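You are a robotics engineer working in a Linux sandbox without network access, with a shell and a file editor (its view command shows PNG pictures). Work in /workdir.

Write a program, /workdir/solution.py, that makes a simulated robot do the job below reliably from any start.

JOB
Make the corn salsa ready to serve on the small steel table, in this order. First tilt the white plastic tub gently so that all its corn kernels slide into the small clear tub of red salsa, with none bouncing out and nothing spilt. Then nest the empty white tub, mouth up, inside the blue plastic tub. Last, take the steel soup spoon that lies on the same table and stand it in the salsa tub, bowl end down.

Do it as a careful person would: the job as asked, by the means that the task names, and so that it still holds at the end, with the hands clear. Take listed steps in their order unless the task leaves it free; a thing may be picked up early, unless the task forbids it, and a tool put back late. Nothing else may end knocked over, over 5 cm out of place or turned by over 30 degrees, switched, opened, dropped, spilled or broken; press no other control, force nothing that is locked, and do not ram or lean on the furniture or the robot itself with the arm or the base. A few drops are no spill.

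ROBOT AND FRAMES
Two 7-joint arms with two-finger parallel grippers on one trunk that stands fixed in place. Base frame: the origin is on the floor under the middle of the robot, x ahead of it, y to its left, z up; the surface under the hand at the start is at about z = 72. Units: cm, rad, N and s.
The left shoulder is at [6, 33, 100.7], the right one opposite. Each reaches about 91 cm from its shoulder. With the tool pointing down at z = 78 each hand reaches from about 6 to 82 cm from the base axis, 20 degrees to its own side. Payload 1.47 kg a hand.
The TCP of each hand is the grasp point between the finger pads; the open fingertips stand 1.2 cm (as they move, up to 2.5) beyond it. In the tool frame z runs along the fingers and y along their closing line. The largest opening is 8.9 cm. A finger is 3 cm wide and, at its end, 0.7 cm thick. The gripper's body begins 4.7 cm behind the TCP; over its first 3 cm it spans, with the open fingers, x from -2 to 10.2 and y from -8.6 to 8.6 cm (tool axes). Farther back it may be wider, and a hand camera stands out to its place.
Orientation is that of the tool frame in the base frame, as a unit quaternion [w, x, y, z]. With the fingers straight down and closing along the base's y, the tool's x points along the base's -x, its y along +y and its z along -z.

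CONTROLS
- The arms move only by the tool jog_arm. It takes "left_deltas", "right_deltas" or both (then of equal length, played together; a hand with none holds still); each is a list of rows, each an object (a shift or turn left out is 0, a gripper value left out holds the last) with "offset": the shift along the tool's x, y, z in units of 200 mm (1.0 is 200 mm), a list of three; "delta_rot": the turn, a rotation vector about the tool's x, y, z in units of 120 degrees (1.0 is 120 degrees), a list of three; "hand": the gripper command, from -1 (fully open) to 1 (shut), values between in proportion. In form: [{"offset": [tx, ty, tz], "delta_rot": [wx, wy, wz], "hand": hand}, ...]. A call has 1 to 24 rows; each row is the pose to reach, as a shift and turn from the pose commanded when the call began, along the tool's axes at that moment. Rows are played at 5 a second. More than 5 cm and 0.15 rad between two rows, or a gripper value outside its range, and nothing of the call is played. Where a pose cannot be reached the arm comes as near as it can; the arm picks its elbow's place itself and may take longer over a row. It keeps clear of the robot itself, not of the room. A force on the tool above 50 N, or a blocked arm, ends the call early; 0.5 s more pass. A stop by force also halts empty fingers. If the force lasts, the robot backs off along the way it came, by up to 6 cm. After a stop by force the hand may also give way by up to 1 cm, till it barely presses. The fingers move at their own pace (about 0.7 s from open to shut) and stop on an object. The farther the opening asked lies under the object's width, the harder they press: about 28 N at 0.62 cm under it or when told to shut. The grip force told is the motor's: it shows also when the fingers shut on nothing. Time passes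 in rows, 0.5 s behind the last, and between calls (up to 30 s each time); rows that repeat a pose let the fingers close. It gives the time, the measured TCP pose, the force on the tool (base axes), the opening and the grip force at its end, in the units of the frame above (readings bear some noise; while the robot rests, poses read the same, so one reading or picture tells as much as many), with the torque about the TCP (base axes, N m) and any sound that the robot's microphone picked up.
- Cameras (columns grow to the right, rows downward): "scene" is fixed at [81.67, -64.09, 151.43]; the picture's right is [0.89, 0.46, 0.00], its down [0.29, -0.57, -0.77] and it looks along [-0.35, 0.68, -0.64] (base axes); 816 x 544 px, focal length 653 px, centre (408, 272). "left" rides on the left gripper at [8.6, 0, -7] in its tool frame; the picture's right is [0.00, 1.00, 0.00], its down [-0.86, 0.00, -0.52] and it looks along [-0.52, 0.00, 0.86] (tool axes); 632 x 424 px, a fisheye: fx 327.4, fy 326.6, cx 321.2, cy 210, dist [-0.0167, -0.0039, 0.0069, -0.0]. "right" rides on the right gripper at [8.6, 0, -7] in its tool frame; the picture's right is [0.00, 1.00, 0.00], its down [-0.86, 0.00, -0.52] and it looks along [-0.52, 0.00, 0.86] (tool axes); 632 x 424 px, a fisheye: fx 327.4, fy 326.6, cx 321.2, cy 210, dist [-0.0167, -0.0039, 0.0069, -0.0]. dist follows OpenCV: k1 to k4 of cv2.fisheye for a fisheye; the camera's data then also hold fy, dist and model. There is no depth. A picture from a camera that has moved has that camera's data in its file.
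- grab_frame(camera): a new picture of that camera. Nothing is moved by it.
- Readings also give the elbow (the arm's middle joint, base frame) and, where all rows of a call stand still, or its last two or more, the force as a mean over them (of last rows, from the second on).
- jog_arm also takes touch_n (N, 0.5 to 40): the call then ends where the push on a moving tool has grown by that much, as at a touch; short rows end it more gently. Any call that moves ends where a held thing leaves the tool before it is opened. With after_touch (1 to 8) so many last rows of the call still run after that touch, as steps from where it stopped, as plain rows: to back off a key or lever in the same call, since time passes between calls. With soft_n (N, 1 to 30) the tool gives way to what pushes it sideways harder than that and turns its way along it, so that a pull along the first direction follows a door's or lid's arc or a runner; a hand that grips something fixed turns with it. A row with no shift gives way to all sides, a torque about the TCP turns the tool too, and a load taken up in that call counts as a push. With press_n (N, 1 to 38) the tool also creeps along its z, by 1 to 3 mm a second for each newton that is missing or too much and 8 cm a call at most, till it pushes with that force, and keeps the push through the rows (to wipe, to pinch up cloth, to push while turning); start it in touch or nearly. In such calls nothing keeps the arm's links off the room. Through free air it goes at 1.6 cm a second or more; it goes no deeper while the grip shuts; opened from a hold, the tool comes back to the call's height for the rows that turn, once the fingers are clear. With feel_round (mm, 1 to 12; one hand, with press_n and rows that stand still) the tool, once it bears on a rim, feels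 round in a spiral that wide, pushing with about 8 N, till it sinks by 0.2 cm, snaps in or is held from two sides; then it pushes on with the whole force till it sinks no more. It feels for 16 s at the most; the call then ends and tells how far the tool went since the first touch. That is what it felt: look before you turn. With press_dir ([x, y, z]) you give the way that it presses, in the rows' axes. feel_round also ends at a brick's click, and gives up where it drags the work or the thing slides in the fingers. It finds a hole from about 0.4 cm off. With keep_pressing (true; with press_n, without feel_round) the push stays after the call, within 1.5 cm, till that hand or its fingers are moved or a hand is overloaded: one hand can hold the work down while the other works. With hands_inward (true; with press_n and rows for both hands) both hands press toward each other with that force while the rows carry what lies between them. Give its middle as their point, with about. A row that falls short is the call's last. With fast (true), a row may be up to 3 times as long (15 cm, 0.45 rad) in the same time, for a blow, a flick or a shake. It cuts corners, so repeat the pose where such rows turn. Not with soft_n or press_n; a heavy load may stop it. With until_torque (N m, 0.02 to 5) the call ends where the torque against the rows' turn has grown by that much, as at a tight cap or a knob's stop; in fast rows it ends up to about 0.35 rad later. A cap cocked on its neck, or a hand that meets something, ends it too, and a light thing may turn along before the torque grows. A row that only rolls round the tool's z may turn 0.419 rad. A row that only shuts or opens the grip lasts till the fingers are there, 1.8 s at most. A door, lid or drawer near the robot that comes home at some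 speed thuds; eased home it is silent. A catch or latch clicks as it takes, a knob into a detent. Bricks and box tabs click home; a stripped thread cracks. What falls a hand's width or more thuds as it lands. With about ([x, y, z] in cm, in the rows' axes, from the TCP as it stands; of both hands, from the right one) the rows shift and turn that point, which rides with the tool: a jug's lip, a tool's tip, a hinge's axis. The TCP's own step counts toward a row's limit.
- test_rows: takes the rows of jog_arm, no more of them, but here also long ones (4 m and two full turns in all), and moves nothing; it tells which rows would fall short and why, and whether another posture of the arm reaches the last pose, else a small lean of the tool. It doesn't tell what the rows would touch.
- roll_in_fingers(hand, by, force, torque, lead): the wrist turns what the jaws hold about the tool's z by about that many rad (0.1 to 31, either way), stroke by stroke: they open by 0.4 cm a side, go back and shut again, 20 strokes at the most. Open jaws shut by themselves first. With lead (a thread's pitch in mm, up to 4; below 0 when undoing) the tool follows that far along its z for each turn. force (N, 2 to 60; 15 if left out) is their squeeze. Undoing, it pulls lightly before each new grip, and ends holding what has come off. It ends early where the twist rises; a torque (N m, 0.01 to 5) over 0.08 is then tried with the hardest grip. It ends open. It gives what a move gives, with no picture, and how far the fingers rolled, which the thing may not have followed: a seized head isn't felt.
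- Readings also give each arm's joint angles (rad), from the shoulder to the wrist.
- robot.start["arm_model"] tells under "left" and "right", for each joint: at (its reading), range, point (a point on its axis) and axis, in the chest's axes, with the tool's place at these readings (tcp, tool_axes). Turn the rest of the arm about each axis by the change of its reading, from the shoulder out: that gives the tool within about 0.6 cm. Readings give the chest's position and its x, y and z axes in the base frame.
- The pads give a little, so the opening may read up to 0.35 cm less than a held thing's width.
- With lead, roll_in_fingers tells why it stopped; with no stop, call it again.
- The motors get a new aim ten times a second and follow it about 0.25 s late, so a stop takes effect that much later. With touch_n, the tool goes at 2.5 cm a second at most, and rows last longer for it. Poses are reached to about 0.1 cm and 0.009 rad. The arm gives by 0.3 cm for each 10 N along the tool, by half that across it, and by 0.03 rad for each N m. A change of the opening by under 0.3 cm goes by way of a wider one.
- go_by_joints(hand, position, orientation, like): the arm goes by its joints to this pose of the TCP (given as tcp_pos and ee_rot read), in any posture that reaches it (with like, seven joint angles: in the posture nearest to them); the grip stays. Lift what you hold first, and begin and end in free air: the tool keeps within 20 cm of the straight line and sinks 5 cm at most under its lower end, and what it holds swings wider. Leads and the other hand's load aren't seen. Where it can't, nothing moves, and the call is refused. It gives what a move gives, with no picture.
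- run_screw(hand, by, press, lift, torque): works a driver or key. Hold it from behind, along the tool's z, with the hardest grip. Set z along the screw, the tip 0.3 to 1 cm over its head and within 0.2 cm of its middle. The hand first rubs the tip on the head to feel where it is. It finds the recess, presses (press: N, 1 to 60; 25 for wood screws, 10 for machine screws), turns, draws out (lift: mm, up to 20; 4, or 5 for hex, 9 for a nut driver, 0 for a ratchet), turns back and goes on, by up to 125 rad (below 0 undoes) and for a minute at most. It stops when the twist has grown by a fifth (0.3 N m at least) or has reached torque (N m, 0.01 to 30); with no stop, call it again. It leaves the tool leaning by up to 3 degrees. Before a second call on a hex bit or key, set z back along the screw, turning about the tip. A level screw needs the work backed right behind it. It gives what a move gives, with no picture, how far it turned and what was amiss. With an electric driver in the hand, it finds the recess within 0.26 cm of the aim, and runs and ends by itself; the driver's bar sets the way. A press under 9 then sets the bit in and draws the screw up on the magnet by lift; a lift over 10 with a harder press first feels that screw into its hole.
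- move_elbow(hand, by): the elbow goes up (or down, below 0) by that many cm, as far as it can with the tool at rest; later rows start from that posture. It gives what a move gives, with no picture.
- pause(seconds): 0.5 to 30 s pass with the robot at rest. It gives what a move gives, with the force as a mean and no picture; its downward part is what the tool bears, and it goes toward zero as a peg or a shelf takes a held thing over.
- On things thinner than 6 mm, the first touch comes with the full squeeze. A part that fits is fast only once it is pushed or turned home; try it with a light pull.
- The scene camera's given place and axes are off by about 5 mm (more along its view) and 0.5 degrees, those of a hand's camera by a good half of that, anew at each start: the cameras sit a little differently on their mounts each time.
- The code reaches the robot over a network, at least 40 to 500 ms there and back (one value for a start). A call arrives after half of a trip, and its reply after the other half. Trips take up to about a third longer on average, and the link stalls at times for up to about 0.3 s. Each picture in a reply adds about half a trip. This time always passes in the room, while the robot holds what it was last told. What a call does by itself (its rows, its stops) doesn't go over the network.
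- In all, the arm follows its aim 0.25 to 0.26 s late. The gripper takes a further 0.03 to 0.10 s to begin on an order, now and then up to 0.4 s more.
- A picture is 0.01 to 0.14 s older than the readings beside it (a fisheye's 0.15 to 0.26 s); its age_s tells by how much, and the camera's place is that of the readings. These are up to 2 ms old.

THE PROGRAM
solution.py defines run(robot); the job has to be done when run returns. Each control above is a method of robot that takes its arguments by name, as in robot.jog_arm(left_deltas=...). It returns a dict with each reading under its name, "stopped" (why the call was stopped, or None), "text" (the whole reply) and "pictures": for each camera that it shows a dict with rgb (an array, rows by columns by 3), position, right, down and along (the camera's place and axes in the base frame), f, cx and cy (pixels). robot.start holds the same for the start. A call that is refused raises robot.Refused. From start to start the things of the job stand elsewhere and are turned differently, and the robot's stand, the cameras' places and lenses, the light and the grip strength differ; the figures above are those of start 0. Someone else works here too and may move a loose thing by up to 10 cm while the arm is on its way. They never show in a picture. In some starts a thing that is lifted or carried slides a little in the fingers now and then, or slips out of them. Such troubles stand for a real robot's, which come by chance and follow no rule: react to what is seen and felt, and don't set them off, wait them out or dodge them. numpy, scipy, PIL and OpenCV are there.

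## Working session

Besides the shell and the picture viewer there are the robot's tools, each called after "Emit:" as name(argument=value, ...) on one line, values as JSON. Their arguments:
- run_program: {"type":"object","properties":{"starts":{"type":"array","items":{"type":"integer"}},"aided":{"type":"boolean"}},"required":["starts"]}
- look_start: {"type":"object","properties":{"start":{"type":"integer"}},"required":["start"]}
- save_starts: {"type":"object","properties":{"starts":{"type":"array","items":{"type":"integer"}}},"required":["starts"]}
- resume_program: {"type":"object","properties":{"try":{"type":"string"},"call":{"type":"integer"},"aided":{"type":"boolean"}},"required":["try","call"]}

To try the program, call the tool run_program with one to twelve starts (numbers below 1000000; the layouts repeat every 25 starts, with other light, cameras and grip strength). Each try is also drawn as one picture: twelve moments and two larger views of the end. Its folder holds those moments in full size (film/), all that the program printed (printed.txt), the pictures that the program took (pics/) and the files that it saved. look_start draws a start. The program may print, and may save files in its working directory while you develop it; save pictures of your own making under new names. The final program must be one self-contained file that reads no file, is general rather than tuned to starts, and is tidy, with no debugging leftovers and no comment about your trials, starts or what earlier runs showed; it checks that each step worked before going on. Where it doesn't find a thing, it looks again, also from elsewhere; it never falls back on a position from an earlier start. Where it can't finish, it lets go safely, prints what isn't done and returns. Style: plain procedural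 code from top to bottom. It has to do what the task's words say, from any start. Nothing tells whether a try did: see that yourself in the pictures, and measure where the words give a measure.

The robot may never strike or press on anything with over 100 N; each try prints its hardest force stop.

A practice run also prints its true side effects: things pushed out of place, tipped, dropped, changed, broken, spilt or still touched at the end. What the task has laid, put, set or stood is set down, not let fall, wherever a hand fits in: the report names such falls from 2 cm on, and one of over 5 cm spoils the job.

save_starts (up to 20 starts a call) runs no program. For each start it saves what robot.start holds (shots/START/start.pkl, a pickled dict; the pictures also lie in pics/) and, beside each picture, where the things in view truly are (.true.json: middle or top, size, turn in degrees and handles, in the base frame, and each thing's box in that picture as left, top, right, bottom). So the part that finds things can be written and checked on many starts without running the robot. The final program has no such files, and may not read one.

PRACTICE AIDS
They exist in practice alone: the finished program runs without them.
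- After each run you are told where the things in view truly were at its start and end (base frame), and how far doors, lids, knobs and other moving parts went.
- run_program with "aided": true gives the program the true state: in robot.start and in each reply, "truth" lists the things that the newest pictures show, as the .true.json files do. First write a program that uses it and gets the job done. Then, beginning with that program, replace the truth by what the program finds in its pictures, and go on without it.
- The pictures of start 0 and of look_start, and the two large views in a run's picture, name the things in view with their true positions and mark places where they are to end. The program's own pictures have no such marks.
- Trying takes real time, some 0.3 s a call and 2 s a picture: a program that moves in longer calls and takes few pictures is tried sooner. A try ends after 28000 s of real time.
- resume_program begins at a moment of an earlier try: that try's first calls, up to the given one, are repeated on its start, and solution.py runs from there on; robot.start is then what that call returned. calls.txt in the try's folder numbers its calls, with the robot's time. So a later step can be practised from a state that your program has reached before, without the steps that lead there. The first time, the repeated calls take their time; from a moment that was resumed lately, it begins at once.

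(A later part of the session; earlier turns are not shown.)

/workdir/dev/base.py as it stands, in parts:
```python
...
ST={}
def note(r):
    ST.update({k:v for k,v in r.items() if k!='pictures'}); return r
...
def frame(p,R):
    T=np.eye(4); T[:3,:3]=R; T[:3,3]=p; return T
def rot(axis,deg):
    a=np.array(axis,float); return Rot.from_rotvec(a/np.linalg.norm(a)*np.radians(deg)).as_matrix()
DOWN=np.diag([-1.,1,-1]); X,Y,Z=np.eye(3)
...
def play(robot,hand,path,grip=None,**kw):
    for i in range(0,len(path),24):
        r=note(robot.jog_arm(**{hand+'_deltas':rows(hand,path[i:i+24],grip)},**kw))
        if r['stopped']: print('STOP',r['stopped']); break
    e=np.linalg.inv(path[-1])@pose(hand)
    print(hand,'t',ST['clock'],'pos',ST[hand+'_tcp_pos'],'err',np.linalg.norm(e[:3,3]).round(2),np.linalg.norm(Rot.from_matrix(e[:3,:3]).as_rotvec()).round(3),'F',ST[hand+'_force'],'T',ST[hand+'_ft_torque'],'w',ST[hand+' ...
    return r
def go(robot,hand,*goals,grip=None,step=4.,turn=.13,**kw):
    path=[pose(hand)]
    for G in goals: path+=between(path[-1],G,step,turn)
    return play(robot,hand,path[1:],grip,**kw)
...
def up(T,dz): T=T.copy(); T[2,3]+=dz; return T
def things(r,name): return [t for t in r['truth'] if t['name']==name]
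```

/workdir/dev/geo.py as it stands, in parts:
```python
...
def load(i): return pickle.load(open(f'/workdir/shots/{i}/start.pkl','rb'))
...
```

View /tmp/a.png

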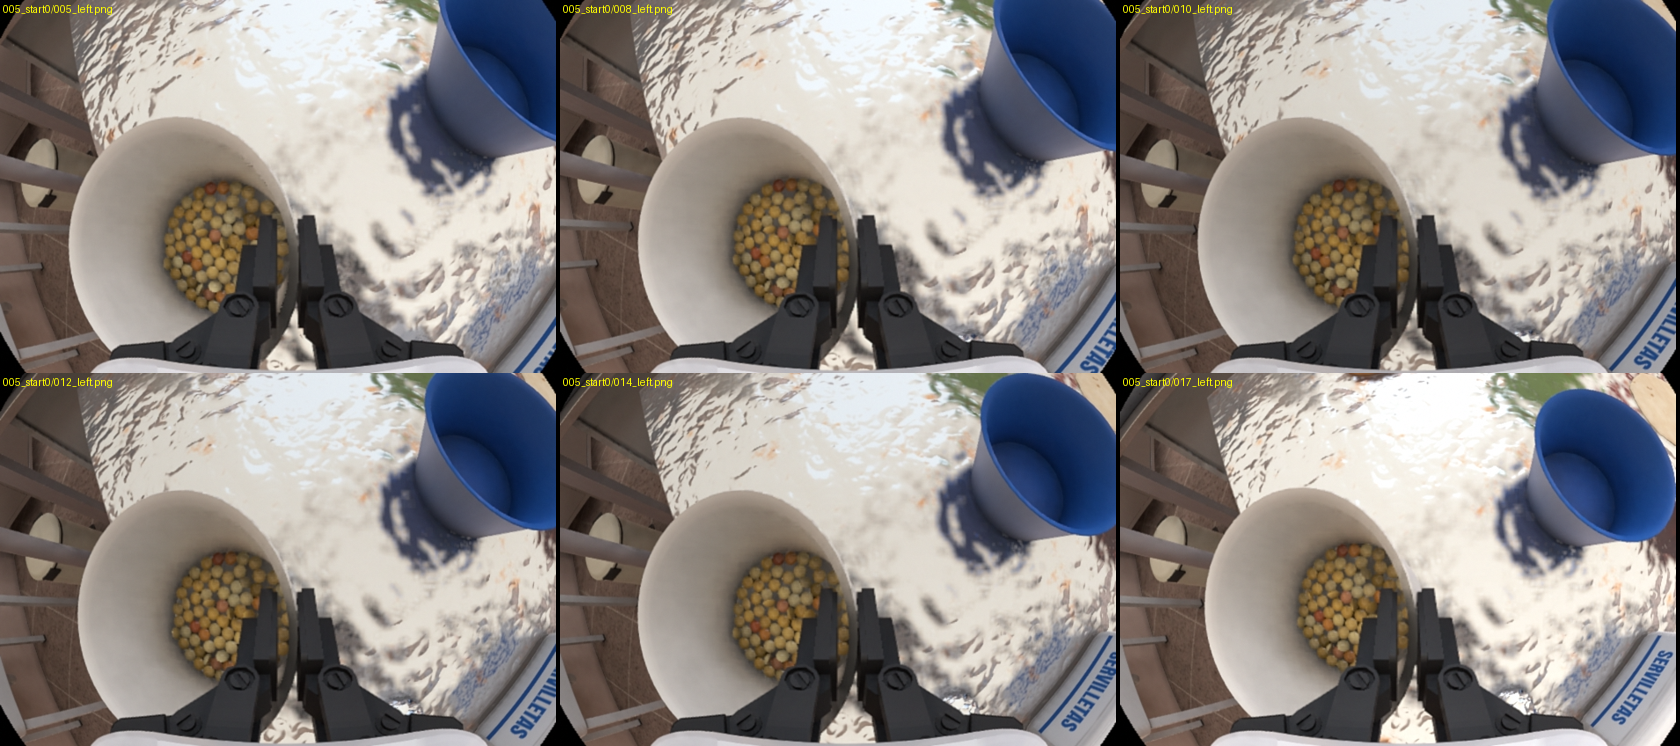

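```bash
cd /workdir; sed -i "s/^    print(hand,'t',ST\['clock'\]/    if not QUIET: print(hand,'t',ST['clock']/; s/^ST={}/ST={}; QUIET=False/" dev/base.py; cat > dev/e3.py <<'E'
QUIET=True
def white(r): return max(things(r,'plastic tub'),key=lambda t:t['centre'][1])
def az(P): return np.degrees(np.arctan2(P[1]-33,P[0]-6))
def rep(tag,r,Tt):
    t=white(r); c=np.linalg.inv(Tt)@np.r_[t['centre'],1]
    print(tag,ST['clock'],'c',(c[:3]+[0,0,4.5]).round(1),'tilt',t['tilt'],'yaw',t['yaw'],'w',ST['left_grip_width'],ST['left_grip_force'])
def run(robot):
    note(robot.start)
    go(robot,'left',frame([45,30,108],rot(Z,90)@DOWN),frame([60,25,100],rot(Z,150)@DOWN@rot(Y,30)),grip=0.2)
    r=robot.grab_frame(camera='left')
    for a,deep in ((25,1.5),(40,1.5),(0,1.5)):
        W=np.array(white(r)['centre']); W[2]=81
        H0=frame([0,-6.4,0],rot(X,9.5))@frame([a*.005,0,-deep],rot(Y,-a)@np.diag([1.,-1,-1]))
        Tt=frame(W,rot(Z,az(W)-(90 if a==0 else 40)))
        G=Tt@H0
        go(robot,'left',up(G,10),grip=0.2)
        r=go(robot,'left',G,step=2)
        r=note(robot.jog_arm(left_deltas=[{'hand':1}]*4)); rep(f'a={a} shut',r,Tt)
        for dz in (2,6,11):
            r=go(robot,'left',up(G,dz),step=1.5); rep(f' {dz}',r,up(Tt,dz))
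        T2=up(Tt,11); T2[:3,3]+=[-10,-5,0]
        r=go(robot,'left',T2@H0,step=2); rep(' carry',r,T2)
        T3=T2@frame([0,0,0],rot(X,-45))
        r=go(robot,'left',T3@H0,step=2); rep(' tilt',r,T3)
        r=go(robot,'left',T2@H0,up(G,11),step=2); rep(' back',r,up(Tt,11))
        r=go(robot,'left',up(G,.3),step=2); rep(' down',r,up(Tt,.3))
        note(robot.jog_arm(left_deltas=[{'hand':.2}]*4))
        r=go(robot,'left',up(G,10))
E
cat dev/base.py dev/e3.py > solution.py
```

```text
(no output)
```

Emit:
run_program(starts=[0,1,4,5,10,12], aided=true)

```text
start 0: the program ran to its end; ended at 76 s after 38 calls; force stops 0; side effects: none; picture: runs/006_start0/film.png
truly, at the start (base frame, cm): plastic tub middle [72.2, 29.0, 76.5], turned -90.0 degrees; salsa tub middle [57.7, -10.3, 77.1], turned 175.0 degrees; plastic tub middle [70.4, 4.8, 76.5], turned 15.0 degrees; soup spoon middle [31.7, -25.5, 72.9], turned 152.0 degrees; sealed chilli powder jar middle [31.0, 8.0, 81.5], turned 90.0 degrees; sealed napkin pack middle [47.0, 10.5, 77.0], turned 102.0 degrees; tostada middle [39.4, -7.1, 76.5], turned 30.0 degrees; tostada middle [39.8, -7.0, 75.8], turned -20.0 degrees; tostada middle [39.3, -6.6, 75.1], turned -70.0 degrees; tostada middle [39.8, -7.0, 74.4], turned -120.0 degrees
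truly, at the end (base frame, cm): plastic tub middle [71.4, 27.6, 76.5], turned -98.0 degrees; salsa tub middle [57.7, -10.3, 77.1], turned 175.0 degrees; plastic tub middle [70.4, 4.8, 76.5], turned 15.0 degrees; soup spoon middle [31.7, -25.5, 72.9], turned 152.0 degrees; foil ball middle [56.0, 25.0, 74.3], turned 120.0 degrees; sealed napkin pack middle [47.0, 10.5, 77.0], turned 102.0 degrees; sealed chilli powder jar middle [31.0, 8.0, 81.5], turned 90.0 degrees; tostada middle [39.4, -7.1, 76.5], turned 30.0 degrees; gordita middle [100.9, 10.0, 72.7], turned 170.0 degrees; tostada middle [39.8, -7.0, 75.8], turned -20.0 degrees; tostada middle [39.3, -6.6, 75.1], turned -70.0 degrees; tostada middle [39.8, -7.0, 74.4], turned -120.0 degrees
a=25 shut 12.2 c [ 0.3 -0.4  0.1] tilt 1 yaw -93.0 w 0.8 27.9
 2 13.5 c [ 0.3 -0.4 -0.1] tilt 1 yaw -93.0 w 0.8 28.4
 6 14.9 c [ 0.2 -0.4 -0.2] tilt 1 yaw -93.0 w 0.8 28.3
 11 16.4 c [ 0.4 -0.4  0.1] tilt 1 yaw -93.0 w 0.8 28.5
 carry 18.4 c [ 0.1 -0.3 -0.1] tilt 1 yaw -93.0 w 0.8 27.4
 tilt 21.3 c [ 0.2 -0.1  0. ] tilt 46 yaw -83.0 w 0.8 27.7
 back 24.7 c [ 0.3 -0.3 -0.2] tilt 1 yaw -93.0 w 0.8 27.5
 down 27.4 c [ 0.4 -0.4  0.1] tilt 1 yaw -93.0 w 0.8 28.4
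a=40 shut 36.0 c [ 0.6 -0.4  0.1] tilt 1 yaw -99.0 w 0.92 27.9
 2 37.1 c [ 0.5 -0.5  0. ] tilt 1 yaw -99.0 w 0.92 28.0
 6 38.5 c [ 0.4 -0.3  0.2] tilt 1 yaw -98.0 w 0.92 28.3
 11 40.0 c [ 0.4 -0.4  0.1] tilt 1 yaw -98.0 w 0.92 27.9
 carry 42.0 c [ 0.6 -0.4  0.1] tilt 1 yaw -98.0 w 0.92 27.8
 tilt 44.2 c [ 0.4 -0.4  0.1] tilt 46 yaw -88.0 w 0.92 28.0
 back 47.5 c [ 0.7 -0.6 -0.1] tilt 1 yaw -98.0 w 0.92 27.4
 down 49.5 c [ 0.4 -0.2  0.2] tilt 1 yaw -98.0 w 0.91 27.6
a=0 shut 59.1 c [ 0.1 -0.1  0. ] tilt 0 yaw -99.0 w 0.59 26.9
 2 60.2 c [ 0.1 -0.2  0. ] tilt 1 yaw -99.0 w 0.59 27.4
 6 61.6 c [-0.1 -0.3  0.2] tilt 1 yaw -98.0 w 0.59 27.9
 11 63.2 c [ 0.1 -0.1  0. ] tilt 1 yaw -99.0 w 0.59 27.1
 carry 65.2 c [ 0.1 -0.3  0.2] tilt 1 yaw -99.0 w 0.59 26.9
 tilt 67.3 c [ 0.2 -0.1  0. ] tilt 45 yaw -97.0 w 0.59 27.8
 back 70.5 c [-0.1 -0.4 -0.2] tilt 1 yaw -98.0 w 0.59 27.4
 down 72.5 c [ 0.1 -0.3  0.2] tilt 1 yaw -99.0 w 0.59 27.4

start 1: the program ran to its end; ended at 70 s after 38 calls; force stops 0; side effects: none; picture: runs/006_start1/film.png
truly, at the start (base frame, cm): plastic tub middle [75.7, 25.8, 76.5], turned -175.0 degrees; salsa tub middle [57.7, -0.8, 77.1], turned -164.0 degrees; plastic tub middle [75.8, 5.5, 76.5], turned -150.0 degrees; soup spoon middle [48.7, -27.6, 72.9], turned -51.0 degrees; tostada middle [34.4, -7.1, 76.5], turned 30.0 degrees; tostada middle [34.8, -7.0, 75.8], turned -20.0 degrees; sealed chilli powder jar middle [26.0, 8.0, 81.5], turned 90.0 degrees; tostada middle [34.3, -6.6, 75.1], turned -70.0 degrees; tostada middle [34.8, -7.0, 74.4], turned -120.0 degrees; tostada middle [34.2, -7.1, 73.7], turned -170.0 degrees; sealed napkin pack middle [42.0, 10.5, 77.0], turned 102.0 degrees; tostada middle [34.9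, -6.8, 73.0], turned 140.0 degrees; tostada middle [34.1, -6.9, 72.3], turned 90.0 degrees
truly, at the end (base frame, cm): plastic tub middle [76.1, 24.3, 76.5], turned 180.0 degrees; salsa tub middle [57.7, -0.8, 77.1], turned -164.0 degrees; plastic tub middle [75.8, 5.5, 76.5], turned -150.0 degrees; soup spoon middle [48.7, -27.6, 72.9], turned -51.0 degrees; foil ball middle [51.0, 25.0, 74.3], turned 120.0 degrees; sealed napkin pack middle [42.0, 10.5, 77.0], turned 102.0 degrees; gordita middle [95.9, 10.0, 72.7], turned 170.0 degrees; tostada middle [34.4, -7.1, 76.5], turned 30.0 degrees; tostada middle [34.8, -7.0, 75.8], turned -20.0 degrees; tostada middle [34.3, -6.6, 75.1], turned -70.0 degrees; tostada middle [34.8, -7.0, 74.4], turned -120.0 degrees; tostada middle [34.2, -7.1, 73.7], turned -170.0 degrees; gordita middle [107.0, 15.0, 72.7], turned 130.0 degrees; sealed chilli powder jar middle [26.0, 8.0, 81.5], turned 90.0 degrees; tostada middle [34.9, -6.8, 73.0], turned 140.0 degrees; tostada middle [34.1, -6.9, 72.3], turned 90.0 degrees
a=25 shut 10.5 c [ 0.2 -0.5  0.1] tilt 1 yaw -177.0 w 0.85 27.9
 2 11.7 c [ 0.4 -0.6 -0.6] tilt 2 yaw -177.0 w 0.85 27.4
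 6 12.9 c [ 0.3 -0.3 -0.1] tilt 1 yaw -177.0 w 0.8 28.1
 11 14.4 c [ 0.1 -0.4 -0.2] tilt 2 yaw -177.0 w 0.8 27.8
 carry 16.3 c [ 0.3 -0.1 -0.2] tilt 1 yaw -177.0 w 0.8 28.0
 tilt 18.4 c [ 0.4 -0.5 -0.3] tilt 46 yaw 172.0 w 0.8 28.0
 back 21.8 c [ 0.2 -0.6 -0.2] tilt 2 yaw -177.0 w 0.8 27.8
 down 23.7 c [ 0.5 -0.3 -0.2] tilt 1 yaw -177.0 w 0.8 27.8
a=40 shut 31.7 c [ 0.7 -0.3  0.1] tilt 1 yaw 176.0 w 0.96 28.0
 2 32.8 c [ 0.4 -0.3 -0.4] tilt 2 yaw 176.0 w 0.96 28.1
 6 34.2 c [ 0.5 -0.3 -0.2] tilt 1 yaw 176.0 w 0.96 28.0
 11 35.7 c [ 0.6 -0.4 -0.1] tilt 2 yaw 176.0 w 0.96 27.8
 carry 37.5 c [ 0.5 -0.2 -0.2] tilt 2 yaw 176.0 w 0.96 27.8
 tilt 39.6 c [ 0.4 -0.3 -0.1] tilt 46 yaw 165.0 w 0.96 27.8
 back 42.9 c [ 0.4 -0.4  0. ] tilt 2 yaw 176.0 w 0.96 27.5
 down 44.8 c [ 0.5 -0.2 -0.2] tilt 1 yaw 176.0 w 0.96 27.6
a=0 shut 54.0 c [ 0.1 -0.4  0. ] tilt 0 yaw -180.0 w 0.7 27.5
 2 55.1 c [-0.  -0.   0.2] tilt 1 yaw -180.0 w 0.7 27.6
 6 56.4 c [ 0.1 -0.2 -0.1] tilt 1 yaw -180.0 w 0.7 27.5
 11 57.9 c [-0.1 -0.  -0.1] tilt 1 yaw -180.0 w 0.7 28.1
 carry 59.8 c [ 0.  -0.1  0. ] tilt 0 yaw -180.0 w 0.7 28.3
 tilt 61.9 c [0.2 0.1 0. ] tilt 41 yaw -178.0 w 0.7 27.7
 back 65.1 c [-0.1 -0.3  0. ] tilt 1 yaw 180.0 w 0.7 28.0
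 down 67.0 c [ 0.2  0.2 -0.3] tilt 0 yaw 180.0 w 0.7 27.9

start 4: the program ran to its end; ended at 84 s after 38 calls; force stops 0; side effects: none; picture: runs/006_start4/film.png
truly, at the start (base frame, cm): plastic tub middle [75.6, 26.8, 76.5], turned -137.0 degrees; salsa tub middle [52.5, -6.6, 77.1], turned 90.0 degrees; plastic tub middle [75.5, 2.9, 76.5], turned -104.0 degrees; soup spoon middle [44.8, -22.2, 72.9], turned -3.0 degrees; tostada middle [34.4, -7.1, 76.5], turned 30.0 degrees; tostada middle [34.8, -7.0, 75.8], turned -20.0 degrees; tostada middle [34.3, -6.6, 75.1], turned -70.0 degrees; sealed chilli powder jar middle [26.0, 8.0, 81.5], turned 90.0 degrees; tostada middle [34.8, -7.0, 74.4], turned -120.0 degrees; tostada middle [34.2, -7.1, 73.7], turned -170.0 degrees; tostada middle [34.9, -6.8, 73.0], turned 140.0 degrees; tostada middle [34.1, -6.9, 72.3], turned 90.0 degrees; sealed napkin pack middle [42.0, 10.5, 77.0], turned 102.0 degrees
truly, at the end (base frame, cm): plastic tub middle [75.5, 25.1, 76.5], turned -150.0 degrees; salsa tub middle [52.5, -6.6, 77.1], turned 90.0 degrees; plastic tub middle [75.5, 2.9, 76.5], turned -104.0 degrees; soup spoon middle [44.8, -22.2, 72.9], turned -3.0 degrees; foil ball middle [51.0, 25.0, 74.3], turned 120.0 degrees; sealed napkin pack middle [42.0, 10.5, 77.0], turned 102.0 degrees; gordita middle [95.9, 10.0, 72.7], turned 170.0 degrees; tostada middle [34.4, -7.1, 76.5], turned 30.0 degrees; tostada middle [34.8, -7.0, 75.8], turned -20.0 degrees; tostada middle [34.3, -6.6, 75.1], turned -70.0 degrees; tostada middle [34.8, -7.0, 74.4], turned -120.0 degrees; sealed chilli powder jar middle [26.0, 8.0, 81.5], turned 90.0 degrees; tostada middle [34.2, -7.1,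 73.7], turned -170.0 degrees; gordita middle [107.0, 15.0, 72.7], turned 130.0 degrees; tostada middle [34.9, -6.8, 73.0], turned 140.0 degrees; tostada middle [34.1, -6.9, 72.3], turned 90.0 degrees
a=25 shut 11.8 c [ 0.4 -0.2  0. ] tilt 0 yaw -140.0 w 0.89 27.5
 2 13.2 c [ 0.1 -0.2  0. ] tilt 1 yaw -140.0 w 0.89 27.5
 6 14.7 c [ 0.2 -0.2  0.1] tilt 1 yaw -140.0 w 0.89 27.7
 11 16.5 c [ 0.2 -0.2  0. ] tilt 1 yaw -140.0 w 0.89 27.9
 carry 18.6 c [ 0.3 -0.1  0.1] tilt 0 yaw -140.0 w 0.89 27.9
 tilt 21.1 c [ 0.4 -0.4 -0. ] tilt 45 yaw -142.0 w 0.89 28.8
 back 24.6 c [ 0.2 -0.2  0.1] tilt 1 yaw -140.0 w 0.89 27.0
 down 26.7 c [ 0.2 -0.4  0. ] tilt 0 yaw -140.0 w 0.89 28.1
a=40 shut 37.1 c [ 0.6 -0.3  0.1] tilt 1 yaw -146.0 w 0.94 27.8
 2 39.1 c [ 0.4 -0.4 -0.4] tilt 2 yaw -146.0 w 0.94 27.9
 6 40.7 c [ 0.4 -0.5 -0.4] tilt 2 yaw -146.0 w 0.94 27.8
 11 42.4 c [ 0.4 -0.4 -0.1] tilt 1 yaw -146.0 w 0.94 27.8
 carry 44.7 c [ 0.9 -0.3 -0.2] tilt 3 yaw -148.0 w 0.89 28.0
 tilt 47.8 c [ 0.7 -0.4 -0.4] tilt 46 yaw -153.0 w 0.89 28.1
 back 51.3 c [ 1.2 -0.5 -0.1] tilt 9 yaw -149.0 w 0.83 27.5
 down 53.5 c [ 0.9 -0.2  0.3] tilt 8 yaw -149.0 w 0.83 27.9
a=0 shut 65.6 c [ 0.1 -0.1  0. ] tilt 0 yaw -153.0 w 0.7 27.8
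 2 66.9 c [-0.1 -0.2 -0.2] tilt 1 yaw -153.0 w 0.7 27.7
 6 68.4 c [-0.1 -0.2  0. ] tilt 1 yaw -153.0 w 0.7 26.8
 11 70.3 c [ 0.1 -0.3 -0.1] tilt 0 yaw -153.0 w 0.7 28.0
 carry 72.4 c [ 0.  -0.1  0.1] tilt 1 yaw -151.0 w 0.6 27.7
 tilt 74.8 c [ 0.2  0.4 -0.1] tilt 41 yaw -140.0 w 0.51 27.1
 back 78.3 c [-0.1 -0.2  0.3] tilt 1 yaw -148.0 w 0.38 26.1
 down 80.5 c [ 0.1 -0.2  0.4] tilt 1 yaw -148.0 w 0.38 25.5

start 5: the program crashed; ended at 7 s after 7 calls; force stops 0; side effects: none; picture: runs/006_start5/film.png
truly, at the start (base frame, cm): plastic tub middle [75.1, 18.1, 76.5], turned 20.0 degrees; salsa tub middle [52.9, -23.1, 77.1], turned -80.0 degrees; plastic tub middle [75.1, -1.3, 76.5], turned 42.0 degrees; soup spoon middle [31.9, -34.6, 72.9], turned -14.0 degrees; tostada middle [34.4, -12.1, 76.5], turned 30.0 degrees; tostada middle [34.8, -12.1, 75.8], turned -20.0 degrees; tostada middle [34.3, -11.6, 75.1], turned -70.0 degrees
truly, at the end (base frame, cm): plastic tub middle [75.1, 18.1, 76.5], turned 20.0 degrees; salsa tub middle [52.9, -23.1, 77.1], turned -80.0 degrees; plastic tub middle [75.1, -1.3, 76.5], turned 42.0 degrees; soup spoon middle [31.9, -34.6, 72.9], turned -14.0 degrees; foil ball middle [51.0, 19.9, 74.3], turned 120.0 degrees; tostada middle [34.4, -12.1, 76.5], turned 30.0 degrees; sealed napkin pack middle [42.0, 5.5, 77.0], turned 102.0 degrees; tostada middle [34.8, -12.1, 75.8], turned -20.0 degrees; tostada middle [34.3, -11.6, 75.1], turned -70.0 degrees
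a=25 shut 6.1 c [0. 0. 0.] tilt 0 yaw 20.0 w 0.01 20.7
Traceback (most recent call last):
  File "solution.py", line 58, in run
    r=go(robot,'left',up(G,dz),step=1.5); rep(f' {dz}',r,up(Tt,dz))
  File "solution.py", line 34, in go
    return play(robot,hand,path[1:],grip,**kw)
  File "solution.py", line 26, in play
    r=note(robot.jog_arm(**{hand+'_deltas':rows(hand,path[i:i+24],grip)},**kw))
           ~~~~~~~~~~~~~^^^^^^^^^^^^^^^^^^^^^^^^^^^^^^^^^^^^^^^^^^^^^^^^^^^^^^
Refused: row 1 steps farther than a row can; nothing moved

start 10: the program crashed; ended at 10 s after 7 calls; force stops 0; side effects: none; picture: runs/006_start10/film.png
truly, at the start (base frame, cm): plastic tub middle [76.2, 25.1, 76.5], turned -12.0 degrees; salsa tub middle [53.8, -14.8, 77.1], turned 179.0 degrees; plastic tub middle [70.4, -0.5, 76.5], turned -49.0 degrees; soup spoon middle [39.8, -30.7, 72.9], turned -19.0 degrees; tostada middle [34.5, -12.1, 76.5], turned 30.0 degrees; tostada middle [34.8, -12.0, 75.8], turned -20.0 degrees; sealed chilli powder jar middle [26.0, 3.0, 81.5], turned 90.0 degrees; tostada middle [34.3, -11.6, 75.1], turned -70.0 degrees
truly, at the end (base frame, cm): plastic tub middle [76.2, 25.1, 76.5], turned -12.0 degrees; salsa tub middle [53.8, -14.8, 77.1], turned 179.0 degrees; plastic tub middle [70.4, -0.5, 76.5], turned -49.0 degrees; soup spoon middle [39.8, -30.7, 72.9], turned -19.0 degrees; foil ball middle [51.0, 20.0, 74.3], turned 120.0 degrees; tostada middle [34.5, -12.1, 76.5], turned 30.0 degrees; sealed napkin pack middle [42.0, 5.5, 77.0], turned 102.0 degrees; tostada middle [34.8, -12.0, 75.8], turned -20.0 degrees; sealed chilli powder jar middle [26.0, 3.0, 81.5], turned 90.0 degrees; tostada middle [34.3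, -11.6, 75.1], turned -70.0 degrees
a=25 shut 8.6 c [-0. -0.  0.] tilt 0 yaw -12.0 w 0.0 23.3
Traceback (most recent call last):
  File "solution.py", line 58, in run
    r=go(robot,'left',up(G,dz),step=1.5); rep(f' {dz}',r,up(Tt,dz))
  File "solution.py", line 34, in go
    return play(robot,hand,path[1:],grip,**kw)
  File "solution.py", line 26, in play
    r=note(robot.jog_arm(**{hand+'_deltas':rows(hand,path[i:i+24],grip)},**kw))
           ~~~~~~~~~~~~~^^^^^^^^^^^^^^^^^^^^^^^^^^^^^^^^^^^^^^^^^^^^^^^^^^^^^^
Refused: row 1 steps farther than a row can; nothing moved

start 12: the program crashed; ended at 8 s after 7 calls; force stops 0; side effects: none; picture: runs/006_start12/film.png
truly, at the start (base frame, cm): plastic tub middle [72.4, 33.0, 76.5], turned 19.0 degrees; salsa tub middle [52.5, -8.5, 77.1], turned -81.0 degrees; plastic tub middle [70.9, 8.4, 76.5], turned -174.0 degrees; soup spoon middle [46.5, -25.7, 72.9], turned 169.0 degrees; tostada middle [34.4, -2.1, 76.5], turned 30.0 degrees; tostada middle [34.8, -2.0, 75.8], turned -20.0 degrees; tostada middle [34.3, -1.6, 75.1], turned -70.0 degrees; tostada middle [34.8, -2.0, 74.4], turned -120.0 degrees; tostada middle [34.2, -2.1, 73.7], turned -170.0 degrees; tostada middle [34.9, -1.8, 73.0], turned 140.0 degrees; tostada middle [34.1, -1.9, 72.3], turned 90.0 degrees; sealed chilli powder jar middle [26.0, 13.0, 81.5], turned 90.0 degrees
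truly, at the end (base frame, cm): plastic tub middle [72.4, 33.0, 76.5], turned 19.0 degrees; salsa tub middle [52.5, -8.5, 77.1], turned -81.0 degrees; plastic tub middle [70.9, 8.4, 76.5], turned -174.0 degrees; soup spoon middle [46.5, -25.7, 72.9], turned 169.0 degrees; foil ball middle [51.0, 30.0, 74.3], turned 120.0 degrees; tostada middle [34.4, -2.1, 76.5], turned 30.0 degrees; tostada middle [34.8, -2.0, 75.8], turned -20.0 degrees; sealed napkin pack middle [42.0, 15.5, 77.0], turned 102.0 degrees; tostada middle [34.3, -1.6, 75.1], turned -70.0 degrees; tostada middle [34.8, -2.0, 74.4], turned -120.0 degrees; tostada middle [34.2, -2.1, 73.7], turned -170.0 degrees; sealed chilli powder jar middle [26.0, 13.0, 81.5], turned 90.0 degrees; tostada middle [34.9, -1.8, 73.0], turned 140.0 degrees; tostada middle [34.1, -1.9, 72.3], turned 90.0 degrees
a=25 shut 7.3 c [ 0. -0.  0.] tilt 0 yaw 19.0 w 0.0 21.1
Traceback (most recent call last):
  File "solution.py", line 58, in run
    r=go(robot,'left',up(G,dz),step=1.5); rep(f' {dz}',r,up(Tt,dz))
  File "solution.py", line 34, in go
    return play(robot,hand,path[1:],grip,**kw)
  File "solution.py", line 26, in play
    r=note(robot.jog_arm(**{hand+'_deltas':rows(hand,path[i:i+24],grip)},**kw))
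           ~~~~~~~~~~~~~^^^^^^^^^^^^^^^^^^^^^^^^^^^^^^^^^^^^^^^^^^^^^^^^^^^^^^
Refused: row 1 steps farther than a row can; nothing moved
```

```bash
cd /workdir; cat runs/006_start5/calls.txt; python3 - <<'E'
import pickle
for i in range(15):
    s=pickle.load(open(f'shots/{i}/start.pkl','rb')); print(i,s['left_tcp_pos'],s['left_ee_rot'],s['left_joint angles'],s['right_ee_rot'],s['right_joint angles'])
E
```

```text
1 2.9 s jog_arm
2 3.0 s grab_frame
3 3.8 s jog_arm
4 4.5 s jog_arm
5 6.1 s jog_arm
6 6.9 s jog_arm
0 [36.14, 15.05, 115.36] [0.0, 0.0, 1.0, 0.0] [1.194, -0.449, -0.468, 1.878, -0.197, 1.669, -2.395] [0.0, 0.0, 1.0, 0.0] [0.805, -0.229, -0.154, 1.632, -0.037, 1.735, -2.494]
1 [36.57, 14.02, 119.25] [0.0, 0.0, 1.0, 0.0] [0.881, -0.321, -0.243, 1.7, -0.077, 1.754, -2.505] [0.0, 0.0, 1.0, 0.0] [1.073, -0.459, -0.391, 1.918, -0.169, 1.651, -2.436]
2 [35.45, 60.11, 116.76] [0.0, 0.0, 1.0, 0.0] [-0.777, -0.208, 0.028, 1.682, 0.005, 1.667, 2.393] [0.0, 0.0, 1.0, 0.0] [1.054, -0.361, -0.368, 1.747, -0.129, 1.733, -2.456]
3 [32.5, 21.82, 114.21] [0.0, 0.0, 1.0, 0.0] [1.278, -0.745, -0.503, 2.054, -0.339, 1.758, -2.313] [0.0, 0.0, 1.0, 0.0] [0.77, -0.23, -0.112, 1.726, -0.026, 1.644, -2.484]
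4 [36.35, 14.58, 120.1] [0.0, 0.0, 1.0, 0.0] [1.157, -0.36, -0.44, 1.674, -0.154, 1.792, -2.433] [0.0, 0.0, 1.0, 0.0] [1.011, -0.384, -0.339, 1.871, -0.126, 1.634, -2.454]
5 [38.51, 56.38, 110.21] [0.0, 0.0, 1.0, 0.0] [-0.84, -0.262, 0.183, 1.92, 0.047, 1.478, 2.475] [0.0, 0.0, 1.0, 0.0] [1.211, -0.656, -0.452, 1.892, -0.281, 1.845, -2.377]
6 [33.07, 62.5, 114.38] [0.0, 0.0, 1.0, 0.0] [-0.681, -0.232, -0.124, 1.775, -0.028, 1.597, 2.34] [0.0, 0.0, 1.0, 0.0] [0.993, -0.473, -0.346, 2.04, -0.155, 1.552, -2.456]
7 [35.65, 16.21, 113.84] [0.0, 0.0, 1.0, 0.0] [0.942, -0.459, -0.305, 1.962, -0.134, 1.62, -2.482] [0.0, 0.0, 1.0, 0.0] [0.965, -0.321, -0.297, 1.772, -0.093, 1.679, -2.468]
8 [35.46, 60.12, 115.29] [0.0, 0.0, 1.0, 0.0] [-0.658, -0.223, -0.073, 1.742, -0.016, 1.623, 2.412] [0.0, 0.0, 1.0, 0.0] [1.464, -0.639, -0.808, 2.021, -0.445, 1.592, -2.386]
9 [45.08, 66.73, 107.3] [0.0, 0.0, 1.0, 0.0] [-0.525, 0.133, -0.204, 1.58, 0.028, 1.431, 2.41] [0.0, 0.0, 1.0, 0.0] [1.054, -0.356, -0.367, 1.759, -0.127, 1.716, -2.452]
10 [36.1, 59.4, 110.97] [0.0, 0.0, 1.0, 0.0] [-0.642, -0.255, -0.065, 1.897, -0.016, 1.499, 2.438] [0.0, -0.001, 1.0, 0.0] [1.232, -0.415, -0.487, 1.721, -0.195, 1.789, -2.403]
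11 [34.23, 61.39, 117.65] [0.0, 0.0, 1.0, 0.0] [-0.668, -0.199, -0.101, 1.646, -0.019, 1.693, 2.372] [0.0, 0.0, 1.0, 0.0] [0.986, -0.473, -0.34, 2.026, -0.152, 1.566, -2.459]
12 [32.75, 62.8, 111.6] [0.0, 0.0, 1.0, 0.0] [-0.826, -0.25, -0.012, 1.874, -0.003, 1.517, 2.306] [0.0, 0.0, 1.0, 0.0] [1.087, -0.463, -0.408, 2.037, -0.178, 1.534, -2.417]
13 [41.19, 21.09, 110.82] [0.0, -0.001, 1.0, 0.0] [1.51, -0.618, -0.824, 1.962, -0.44, 1.625, -2.379] [0.0, -0.001, 1.0, 0.0] [1.227, -0.463, -0.482, 1.78, -0.213, 1.773, -2.396]
14 [34.83, 17.9, 119.49] [0.0, -0.001, 1.0, 0.0] [1.183, -0.487, -0.452, 1.773, -0.211, 1.806, -2.414] [0.0, 0.0, 1.0, 0.0] [0.93, -0.314, -0.262, 1.887, -0.08, 1.56, -2.461]
```

View /workdir/runs/006_start5/film.png

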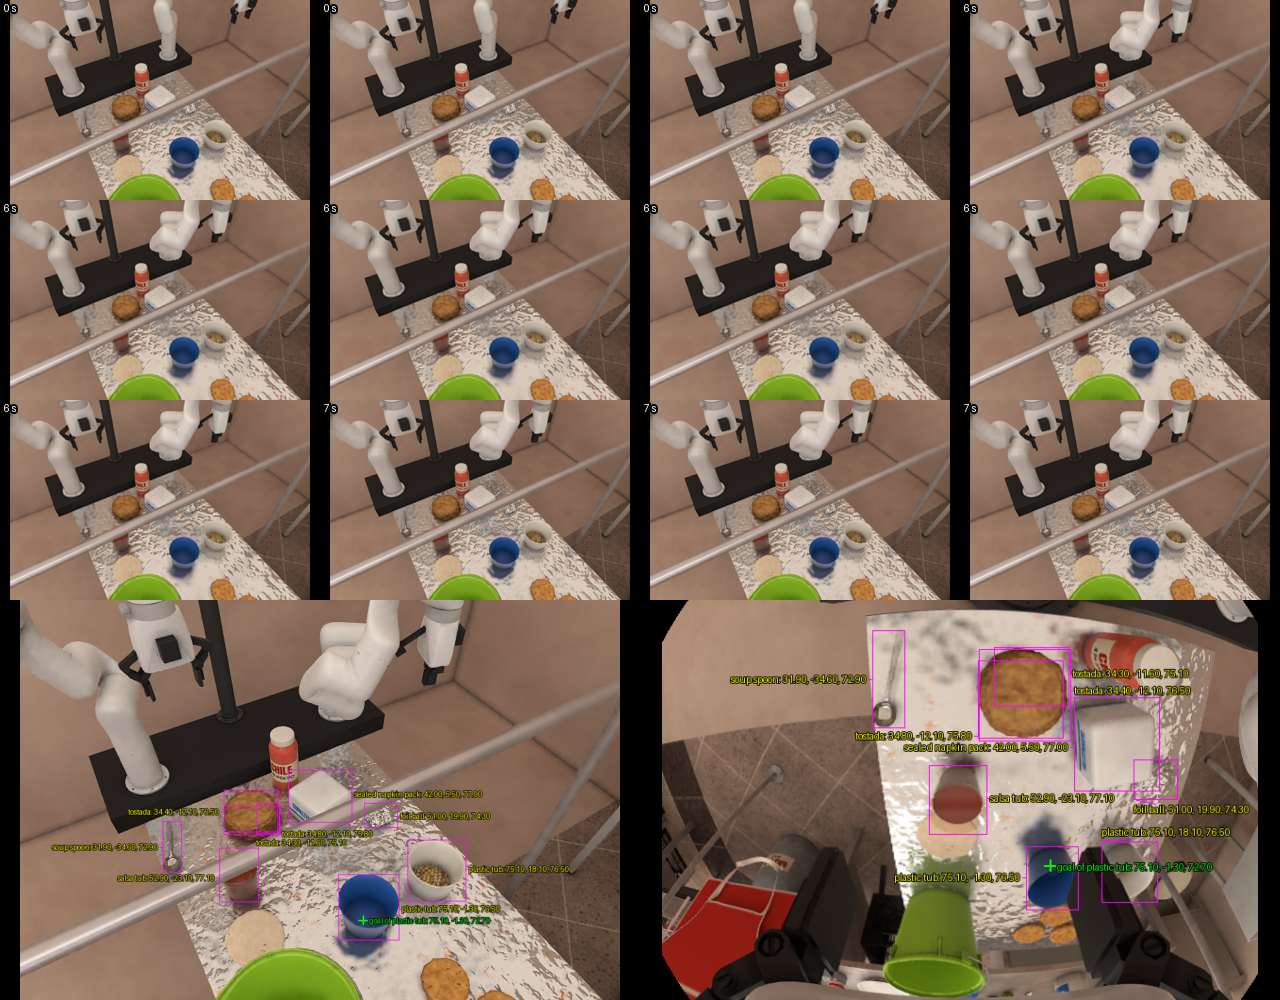

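```bash
cd /workdir; cat > dev/base.py <<'E'
import numpy as np, cv2, time, json
from scipy.spatial.transform import Rotation as Rot
ST={}; LOG=open('log.txt','w')
def log(*a): print(*a,file=LOG,flush=True)
def note(r):
    ST.update({k:v for k,v in r.items() if k!='pictures'}); return r
def pose(hand):
    w,x,y,z=ST[hand+'_ee_rot']; T=np.eye(4); T[:3,:3]=Rot.from_quat([x,y,z,w]).as_matrix(); T[:3,3]=ST[hand+'_tcp_pos']; return T
def frame(p,R=np.eye(3)):
    T=np.eye(4); T[:3,:3]=R; T[:3,3]=p; return T
def rot(axis,deg):
    a=np.array(axis,float); return Rot.from_rotvec(a/np.linalg.norm(a)*np.radians(deg)).as_matrix()
DOWN=np.diag([-1.,1,-1]); NAT=np.diag([1.,-1,-1]); X,Y,Z=np.eye(3); inv=np.linalg.inv
SH={'left':np.array([6,33,100.7]),'right':np.array([6,-33,100.7])}
def az(hand,P): return np.degrees(np.arctan2(P[1]-SH[hand][1],P[0]-6))
def margin(hand,T):
    v=SH[hand]-(T[:3,3]-24.7*T[:3,2]); h=v@T[:3,2]; rho=np.sqrt(v@v-h*h); return 64.87-np.hypot(rho-7.6,h)
def between(A,B,step=4.,turn=.13):
    rv=Rot.from_matrix(A[:3,:3].T@B[:3,:3]).as_rotvec()
    n=max(1,int(np.ceil(max(np.linalg.norm(B[:3,3]-A[:3,3])/step,np.linalg.norm(rv)/turn))))
    return [frame(A[:3,3]+(B[:3,3]-A[:3,3])*s,A[:3,:3]@Rot.from_rotvec(rv*s).as_matrix()) for s in np.arange(1,n+1)/n]
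def rows(hand,path,grip=None):
    Ti=np.linalg.inv(pose(hand)); out=[]
    for T in path:
        D=Ti@T; r={'offset':(D[:3,3]/20).tolist(),'delta_rot':(Rot.from_matrix(D[:3,:3]).as_rotvec()/np.radians(120)).tolist()}
        if grip is not None: r['hand']=grip
        out.append(r)
    return out
def play(robot,hand,path,grip=None,**kw):
    for i in range(0,len(path),24):
        r=note(robot.jog_arm(**{hand+'_deltas':rows(hand,path[i:i+24],grip)},**kw))
        if r['stopped']: log('STOP',r['stopped'][:90]); break
    e=np.linalg.inv(path[-1])@pose(hand)
    log(hand,ST['clock'],ST[hand+'_tcp_pos'],'err',np.linalg.norm(e[:3,3]).round(1),np.linalg.norm(Rot.from_matrix(e[:3,:3]).as_rotvec()).round(2),'Fz',ST[hand+'_force'][2],'w',ST[hand+'_grip_width'],'q',np.round(ST[hand+'_joint angles'],1).tolist(),'elb',round(ST[hand+'_elbow'][2]), *[l for l in r['text'].split('\n') if 'sound' in l.lower() or 'hear' in l.lower()])
    return r
def go(robot,hand,*goals,grip=None,step=4.,turn=.13,**kw):
    path=[pose(hand)]
    for G in goals: path+=between(path[-1],G,step,turn)
    return play(robot,hand,path[1:],grip,**kw)
def hold(robot,hand,grip,n=4):
    r=note(robot.jog_arm(**{hand+'_deltas':[{'hand':grip}]*n})); log('grip',ST[hand+'_grip_width'],ST[hand+'_grip_force']); return r
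def up(T,dz): T=T.copy(); T[2,3]+=dz; return T
def things(name): return [t for t in ST['truth'] if t['name']==name]
def snap(robot,cam):
    r=robot.grab_frame(camera=cam); ST['truth']=r['truth']
    log('  PIC',cam,[(t['name'][:5],t['centre'],t['tilt'],t['yaw']) for t in r['truth'] if 'tub' in t['name'] or 'spoon' in t['name']])
    return r['pictures'][cam]
def yaw_of(T):
    y=T[:3,1]; return np.degrees(np.arctan2(y[0],-y[1]))
def swing(hand,G):
    """waypoint halfway that makes the wrist turn the way joint 7 allows"""
    A=pose(hand); q7=np.degrees(ST[hand+'_joint angles'][6])*(1 if hand=='left' else -1)
    wrap=lambda a:(a+180)%360-180
    now=q7+wrap(yaw_of(A)-az(hand,A[:3,3])-q7); then=wrap(yaw_of(G)-az(hand,G[:3,3]))
    turn=then+az(hand,G[:3,3])-now-az(hand,A[:3,3])
    G0=frame(G[:3,3],rot(Z,-turn)@G[:3,:3]); n=int(np.ceil(max(abs(turn)/60,1)))
    rv=Rot.from_matrix(A[:3,:3].T@G0[:3,:3]).as_rotvec()
    return [frame(A[:3,3]+(G[:3,3]-A[:3,3])*s,rot(Z,turn*s)@A[:3,:3]@Rot.from_rotvec(rv*s).as_matrix()) for s in np.arange(1,n+1)/n]
def tool(p,yaw,lean): return frame(p,rot(Z,yaw)@rot(Y,-lean)@NAT)
def tub_grip(a,depth):
    r=np.radians(a)
    return frame([0,-6.1,0],rot(X,9.5))@frame([-.008*a,0,2.45*np.cos(r)+1.5*np.sin(r)-depth],rot(Y,-a)@NAT)
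def tub_at(P,a): return frame(P,rot(Z,az('left',P)-np.degrees(np.arctan2(10,24.7*np.sin(np.radians(a))))))
E
cat > dev/e4.py <<'E'
def white(): return max(things('plastic tub'),key=lambda t:t['centre'][1])
def blue(): return min(things('plastic tub'),key=lambda t:t['centre'][1])
def run(robot):
    note(robot.start)
    R,L=pose('right'),pose('left')
    go(robot,'right',frame([38,-30,112],R[:3,:3])); go(robot,'right',*swing('right',tool([42,-30,102],0,15)))
    go(robot,'left',frame([42,30,112],L[:3,:3])); go(robot,'left',*swing('left',tool([60,18,107],-10,40)),grip=.2)
    snap(robot,'right'); snap(robot,'scene'); snap(robot,'left')
    S=np.r_[things('salsa tub')[0]['centre'][:2],82.2]; W=np.r_[white()['centre'][:2],81]; B=np.r_[blue()['centre'][:2],81]
    for a in (25,30,35,40,45):
        H=tub_grip(a,4.3); T=tub_at(W,a)
        if margin('left',T@H)>1.5: break
    G=T@H; log('a',a)
    go(robot,'left',up(G,12)); snap(robot,'left')
    W=np.r_[white()['centre'][:2],81]; T=tub_at(W,a); G=T@H
    go(robot,'left',up(G,5.2)); snap(robot,'left')
    go(robot,'left',G,step=1,touch_n=5); hold(robot,'left',1)
    H=inv(T)@pose('left'); snap(robot,'left')
    go(robot,'left',up(G,12.5),step=1.5); snap(robot,'left')
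    f=az('left',S); daz=f+105; d=rot(Z,daz)@X
    def at(th,e=1.6):
        Rt=rot(np.cross(Z,d),th); lip=Rt@(6.5*d); foot=Rt@(5*d-9*Z)
        p=S-e*d; p[2]=S[2]+0.7+max(0,lip[2]-foot[2])
        return frame(p-lip,Rt@rot(Z,daz-90))@H
    go(robot,'right',tool(S+[-2,-30,16],90,50))
    K=tub_at(S+14*(rot(Z,f+100)@X)+[0,0,11.3],a)
    go(robot,'left',K@H,step=2.5,turn=.1); snap(robot,'left'); snap(robot,'right')
    log('margins',[round(margin('left',at(t)),1) for t in (0,20,40,60,90,115)])
    go(robot,'left',up(at(35),1.5),step=2,turn=.07)
    play(robot,'left',[at(t) for t in np.arange(38,58,2)]); snap(robot,'left'); snap(robot,'right')
    for t0 in range(56,110,6):
        play(robot,'left',[at(t) for t in np.arange(t0,t0+6.1,.5)]); snap(robot,'right')
    snap(robot,'left'); snap(robot,'scene')
    play(robot,'left',[at(t) for t in np.arange(108,34,-6)])
    go(robot,'left',K@H,step=2.5,turn=.1); snap(robot,'left'); snap(robot,'right')
    go(robot,'left',up(G,12.5)); go(robot,'left',up(G,2)); go(robot,'left',up(G,-1),step=.4,touch_n=2); hold(robot,'left',.3)
    go(robot,'left',up(G,8)); snap(robot,'left')
    W=np.r_[white()['centre'][:2],81]
    for a in (0,10,20,30,40):
        H=tub_grip(a,2.1); T=tub_at(W,a)
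        if min(margin('left',T@H),margin('left',up(T@H,11)),margin('left',up(tub_at(B,a)@H,11)))>1.5: break
    G=T@H; log('a',a)
    go(robot,'left',up(G,5)); go(robot,'left',G,step=1,touch_n=5); hold(robot,'left',1); H=inv(T)@pose('left')
    go(robot,'left',up(G,11),step=1.5); snap(robot,'left')
    N=tub_at(B,a)@H
    go(robot,'left',up(N,11),step=2.5); snap(robot,'left')
    go(robot,'left',up(N,2.4),step=.5,touch_n=3); snap(robot,'left')
    hold(robot,'left',.6); snap(robot,'left')
    go(robot,'left',up(N,12),step=2); snap(robot,'left')
    go(robot,'left',tool([62,22,104],-60,35))
    go(robot,'right',tool([42,-30,102],0,15),grip=.25); snap(robot,'right')
    sp=things('soup spoon')[0]; psi=sp['yaw']; s=rot(Z,psi)@X; c=np.r_[sp['centre'][:2],72]
    beta=10; g=c-5.6*s
    G=tool(g+[0,0,2.75]-.45*s,psi+180,-beta)
    go(robot,'right',*swing('right',up(G,22))); go(robot,'right',up(G,9)); snap(robot,'right')
    go(robot,'right',up(G,2)); snap(robot,'right'); go(robot,'right',up(G,-1),step=.3,touch_n=3)
    go(robot,'right',up(pose('right'),.3)); hold(robot,'right',1)
    Hs=inv(frame(c+8.85*s+[0,0,.9],rot(Z,psi)))@pose('right'); snap(robot,'right')
    go(robot,'right',up(G,20),step=2); snap(robot,'right')
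    fr=az('right',S); u=rot(Z,fr)@X
    go(robot,'right',*swing('right',tool([45,-28,100],fr,-beta)))
    def sp_at(p,pitch): return frame(p,rot(Z,fr+180)@rot(Y,pitch))@Hs
    go(robot,'right',sp_at(S-14*u+[0,0,4],75)); snap(robot,'right'); snap(robot,'left')
    go(robot,'right',sp_at(S-1.2*u+[0,0,3],75)); snap(robot,'right'); snap(robot,'left')
    go(robot,'right',sp_at(S-1.2*u+[0,0,-10.5],75),step=.5,touch_n=2); snap(robot,'left')
    tip=(pose('right')@inv(Hs))[:3,3]; log('tip',tip)
    go(robot,'right',sp_at(tip+[0,0,.1],58),turn=.02,touch_n=1.5); snap(robot,'left'); log((pose('right')@inv(Hs))[:3,0])
    hold(robot,'right',.3); snap(robot,'left')
    go(robot,'right',pose('right')@frame([0,0,-7]),step=1.5); snap(robot,'right')
    go(robot,'right',tool(S-12*u+[0,0,20],fr,35)); snap(robot,'right'); snap(robot,'scene')
E
cat dev/base.py dev/e4.py > solution.py
```

```text
(no output)
```

Emit:
run_program(starts=[5], aided=true)

```text
start 5: the program crashed; ended at 120 s after 79 calls; force stops 0; side effects: none; picture: runs/007_start5/film.png
truly, at the start (base frame, cm): plastic tub middle [75.1, 18.1, 76.5], turned 20.0 degrees; salsa tub middle [52.9, -23.1, 77.1], turned -80.0 degrees; plastic tub middle [75.1, -1.3, 76.5], turned 42.0 degrees; soup spoon middle [31.9, -34.6, 72.9], turned -14.0 degrees; tostada middle [34.4, -12.1, 76.5], turned 30.0 degrees; tostada middle [34.8, -12.1, 75.8], turned -20.0 degrees; tostada middle [34.3, -11.6, 75.1], turned -70.0 degrees
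truly, at the end (base frame, cm): plastic tub middle [75.1, -1.4, 79.7], turned 5.0 degrees; salsa tub middle [52.9, -23.1, 77.1], turned -80.0 degrees; plastic tub middle [75.1, -1.4, 76.5], turned 41.0 degrees; soup spoon middle [31.9, -34.6, 72.9], turned -14.0 degrees; tostada middle [34.4, -12.1, 76.5], turned 30.0 degrees; tostada middle [34.8, -12.1, 75.8], turned -20.0 degrees; tostada middle [34.2, -12.1, 73.7], turned -170.0 degrees; tostada middle [34.8, -12.0, 74.4], turned -120.0 degrees; tostada middle [34.3, -11.6, 75.1], turned -70.0 degrees; tostada middle [34.1, -11.9, 72.3], turned 90.0 degrees; tostada middle [34.9, -11.8, 73.0], turned 140.0 degrees; foil ball middle [51.0, 19.9, 74.3], turned 120.0 degrees; sealed chilli powder jar middle [26.0, 3.0, 81.5], turned 90.0 degrees; sealed napkin pack middle [42.0, 5.5, 77.0], turned 102.0 degrees; tortilla middle [66.3, -25.7, 72.2]
truly, parts that move: bucket handle turns from 93 (shut) to -93 (open) degrees: 93 at the start, 93 to 93 on the way, 93 at the end
Traceback (most recent call last):
  File "solution.py", line 119, in run
    go(robot,'right',up(G,2)); snap(robot,'right'); go(robot,'right',up(G,-1),step=.3,touch_n=3)
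                                                    ~~^^^^^^^^^^^^^^^^^^^^^^^^^^^^^^^^^^^^^^^^^^
  File "solution.py", line 39, in go
    return play(robot,hand,path[1:],grip,**kw)
  File "solution.py", line 31, in play
    r=note(robot.jog_arm(**{hand+'_deltas':rows(hand,path[i:i+24],grip)},**kw))
           ~~~~~~~~~~~~~^^^^^^^^^^^^^^^^^^^^^^^^^^^^^^^^^^^^^^^^^^^^^^^^^^^^^^
Refused: row 1 steps farther than a row can; nothing moved
```

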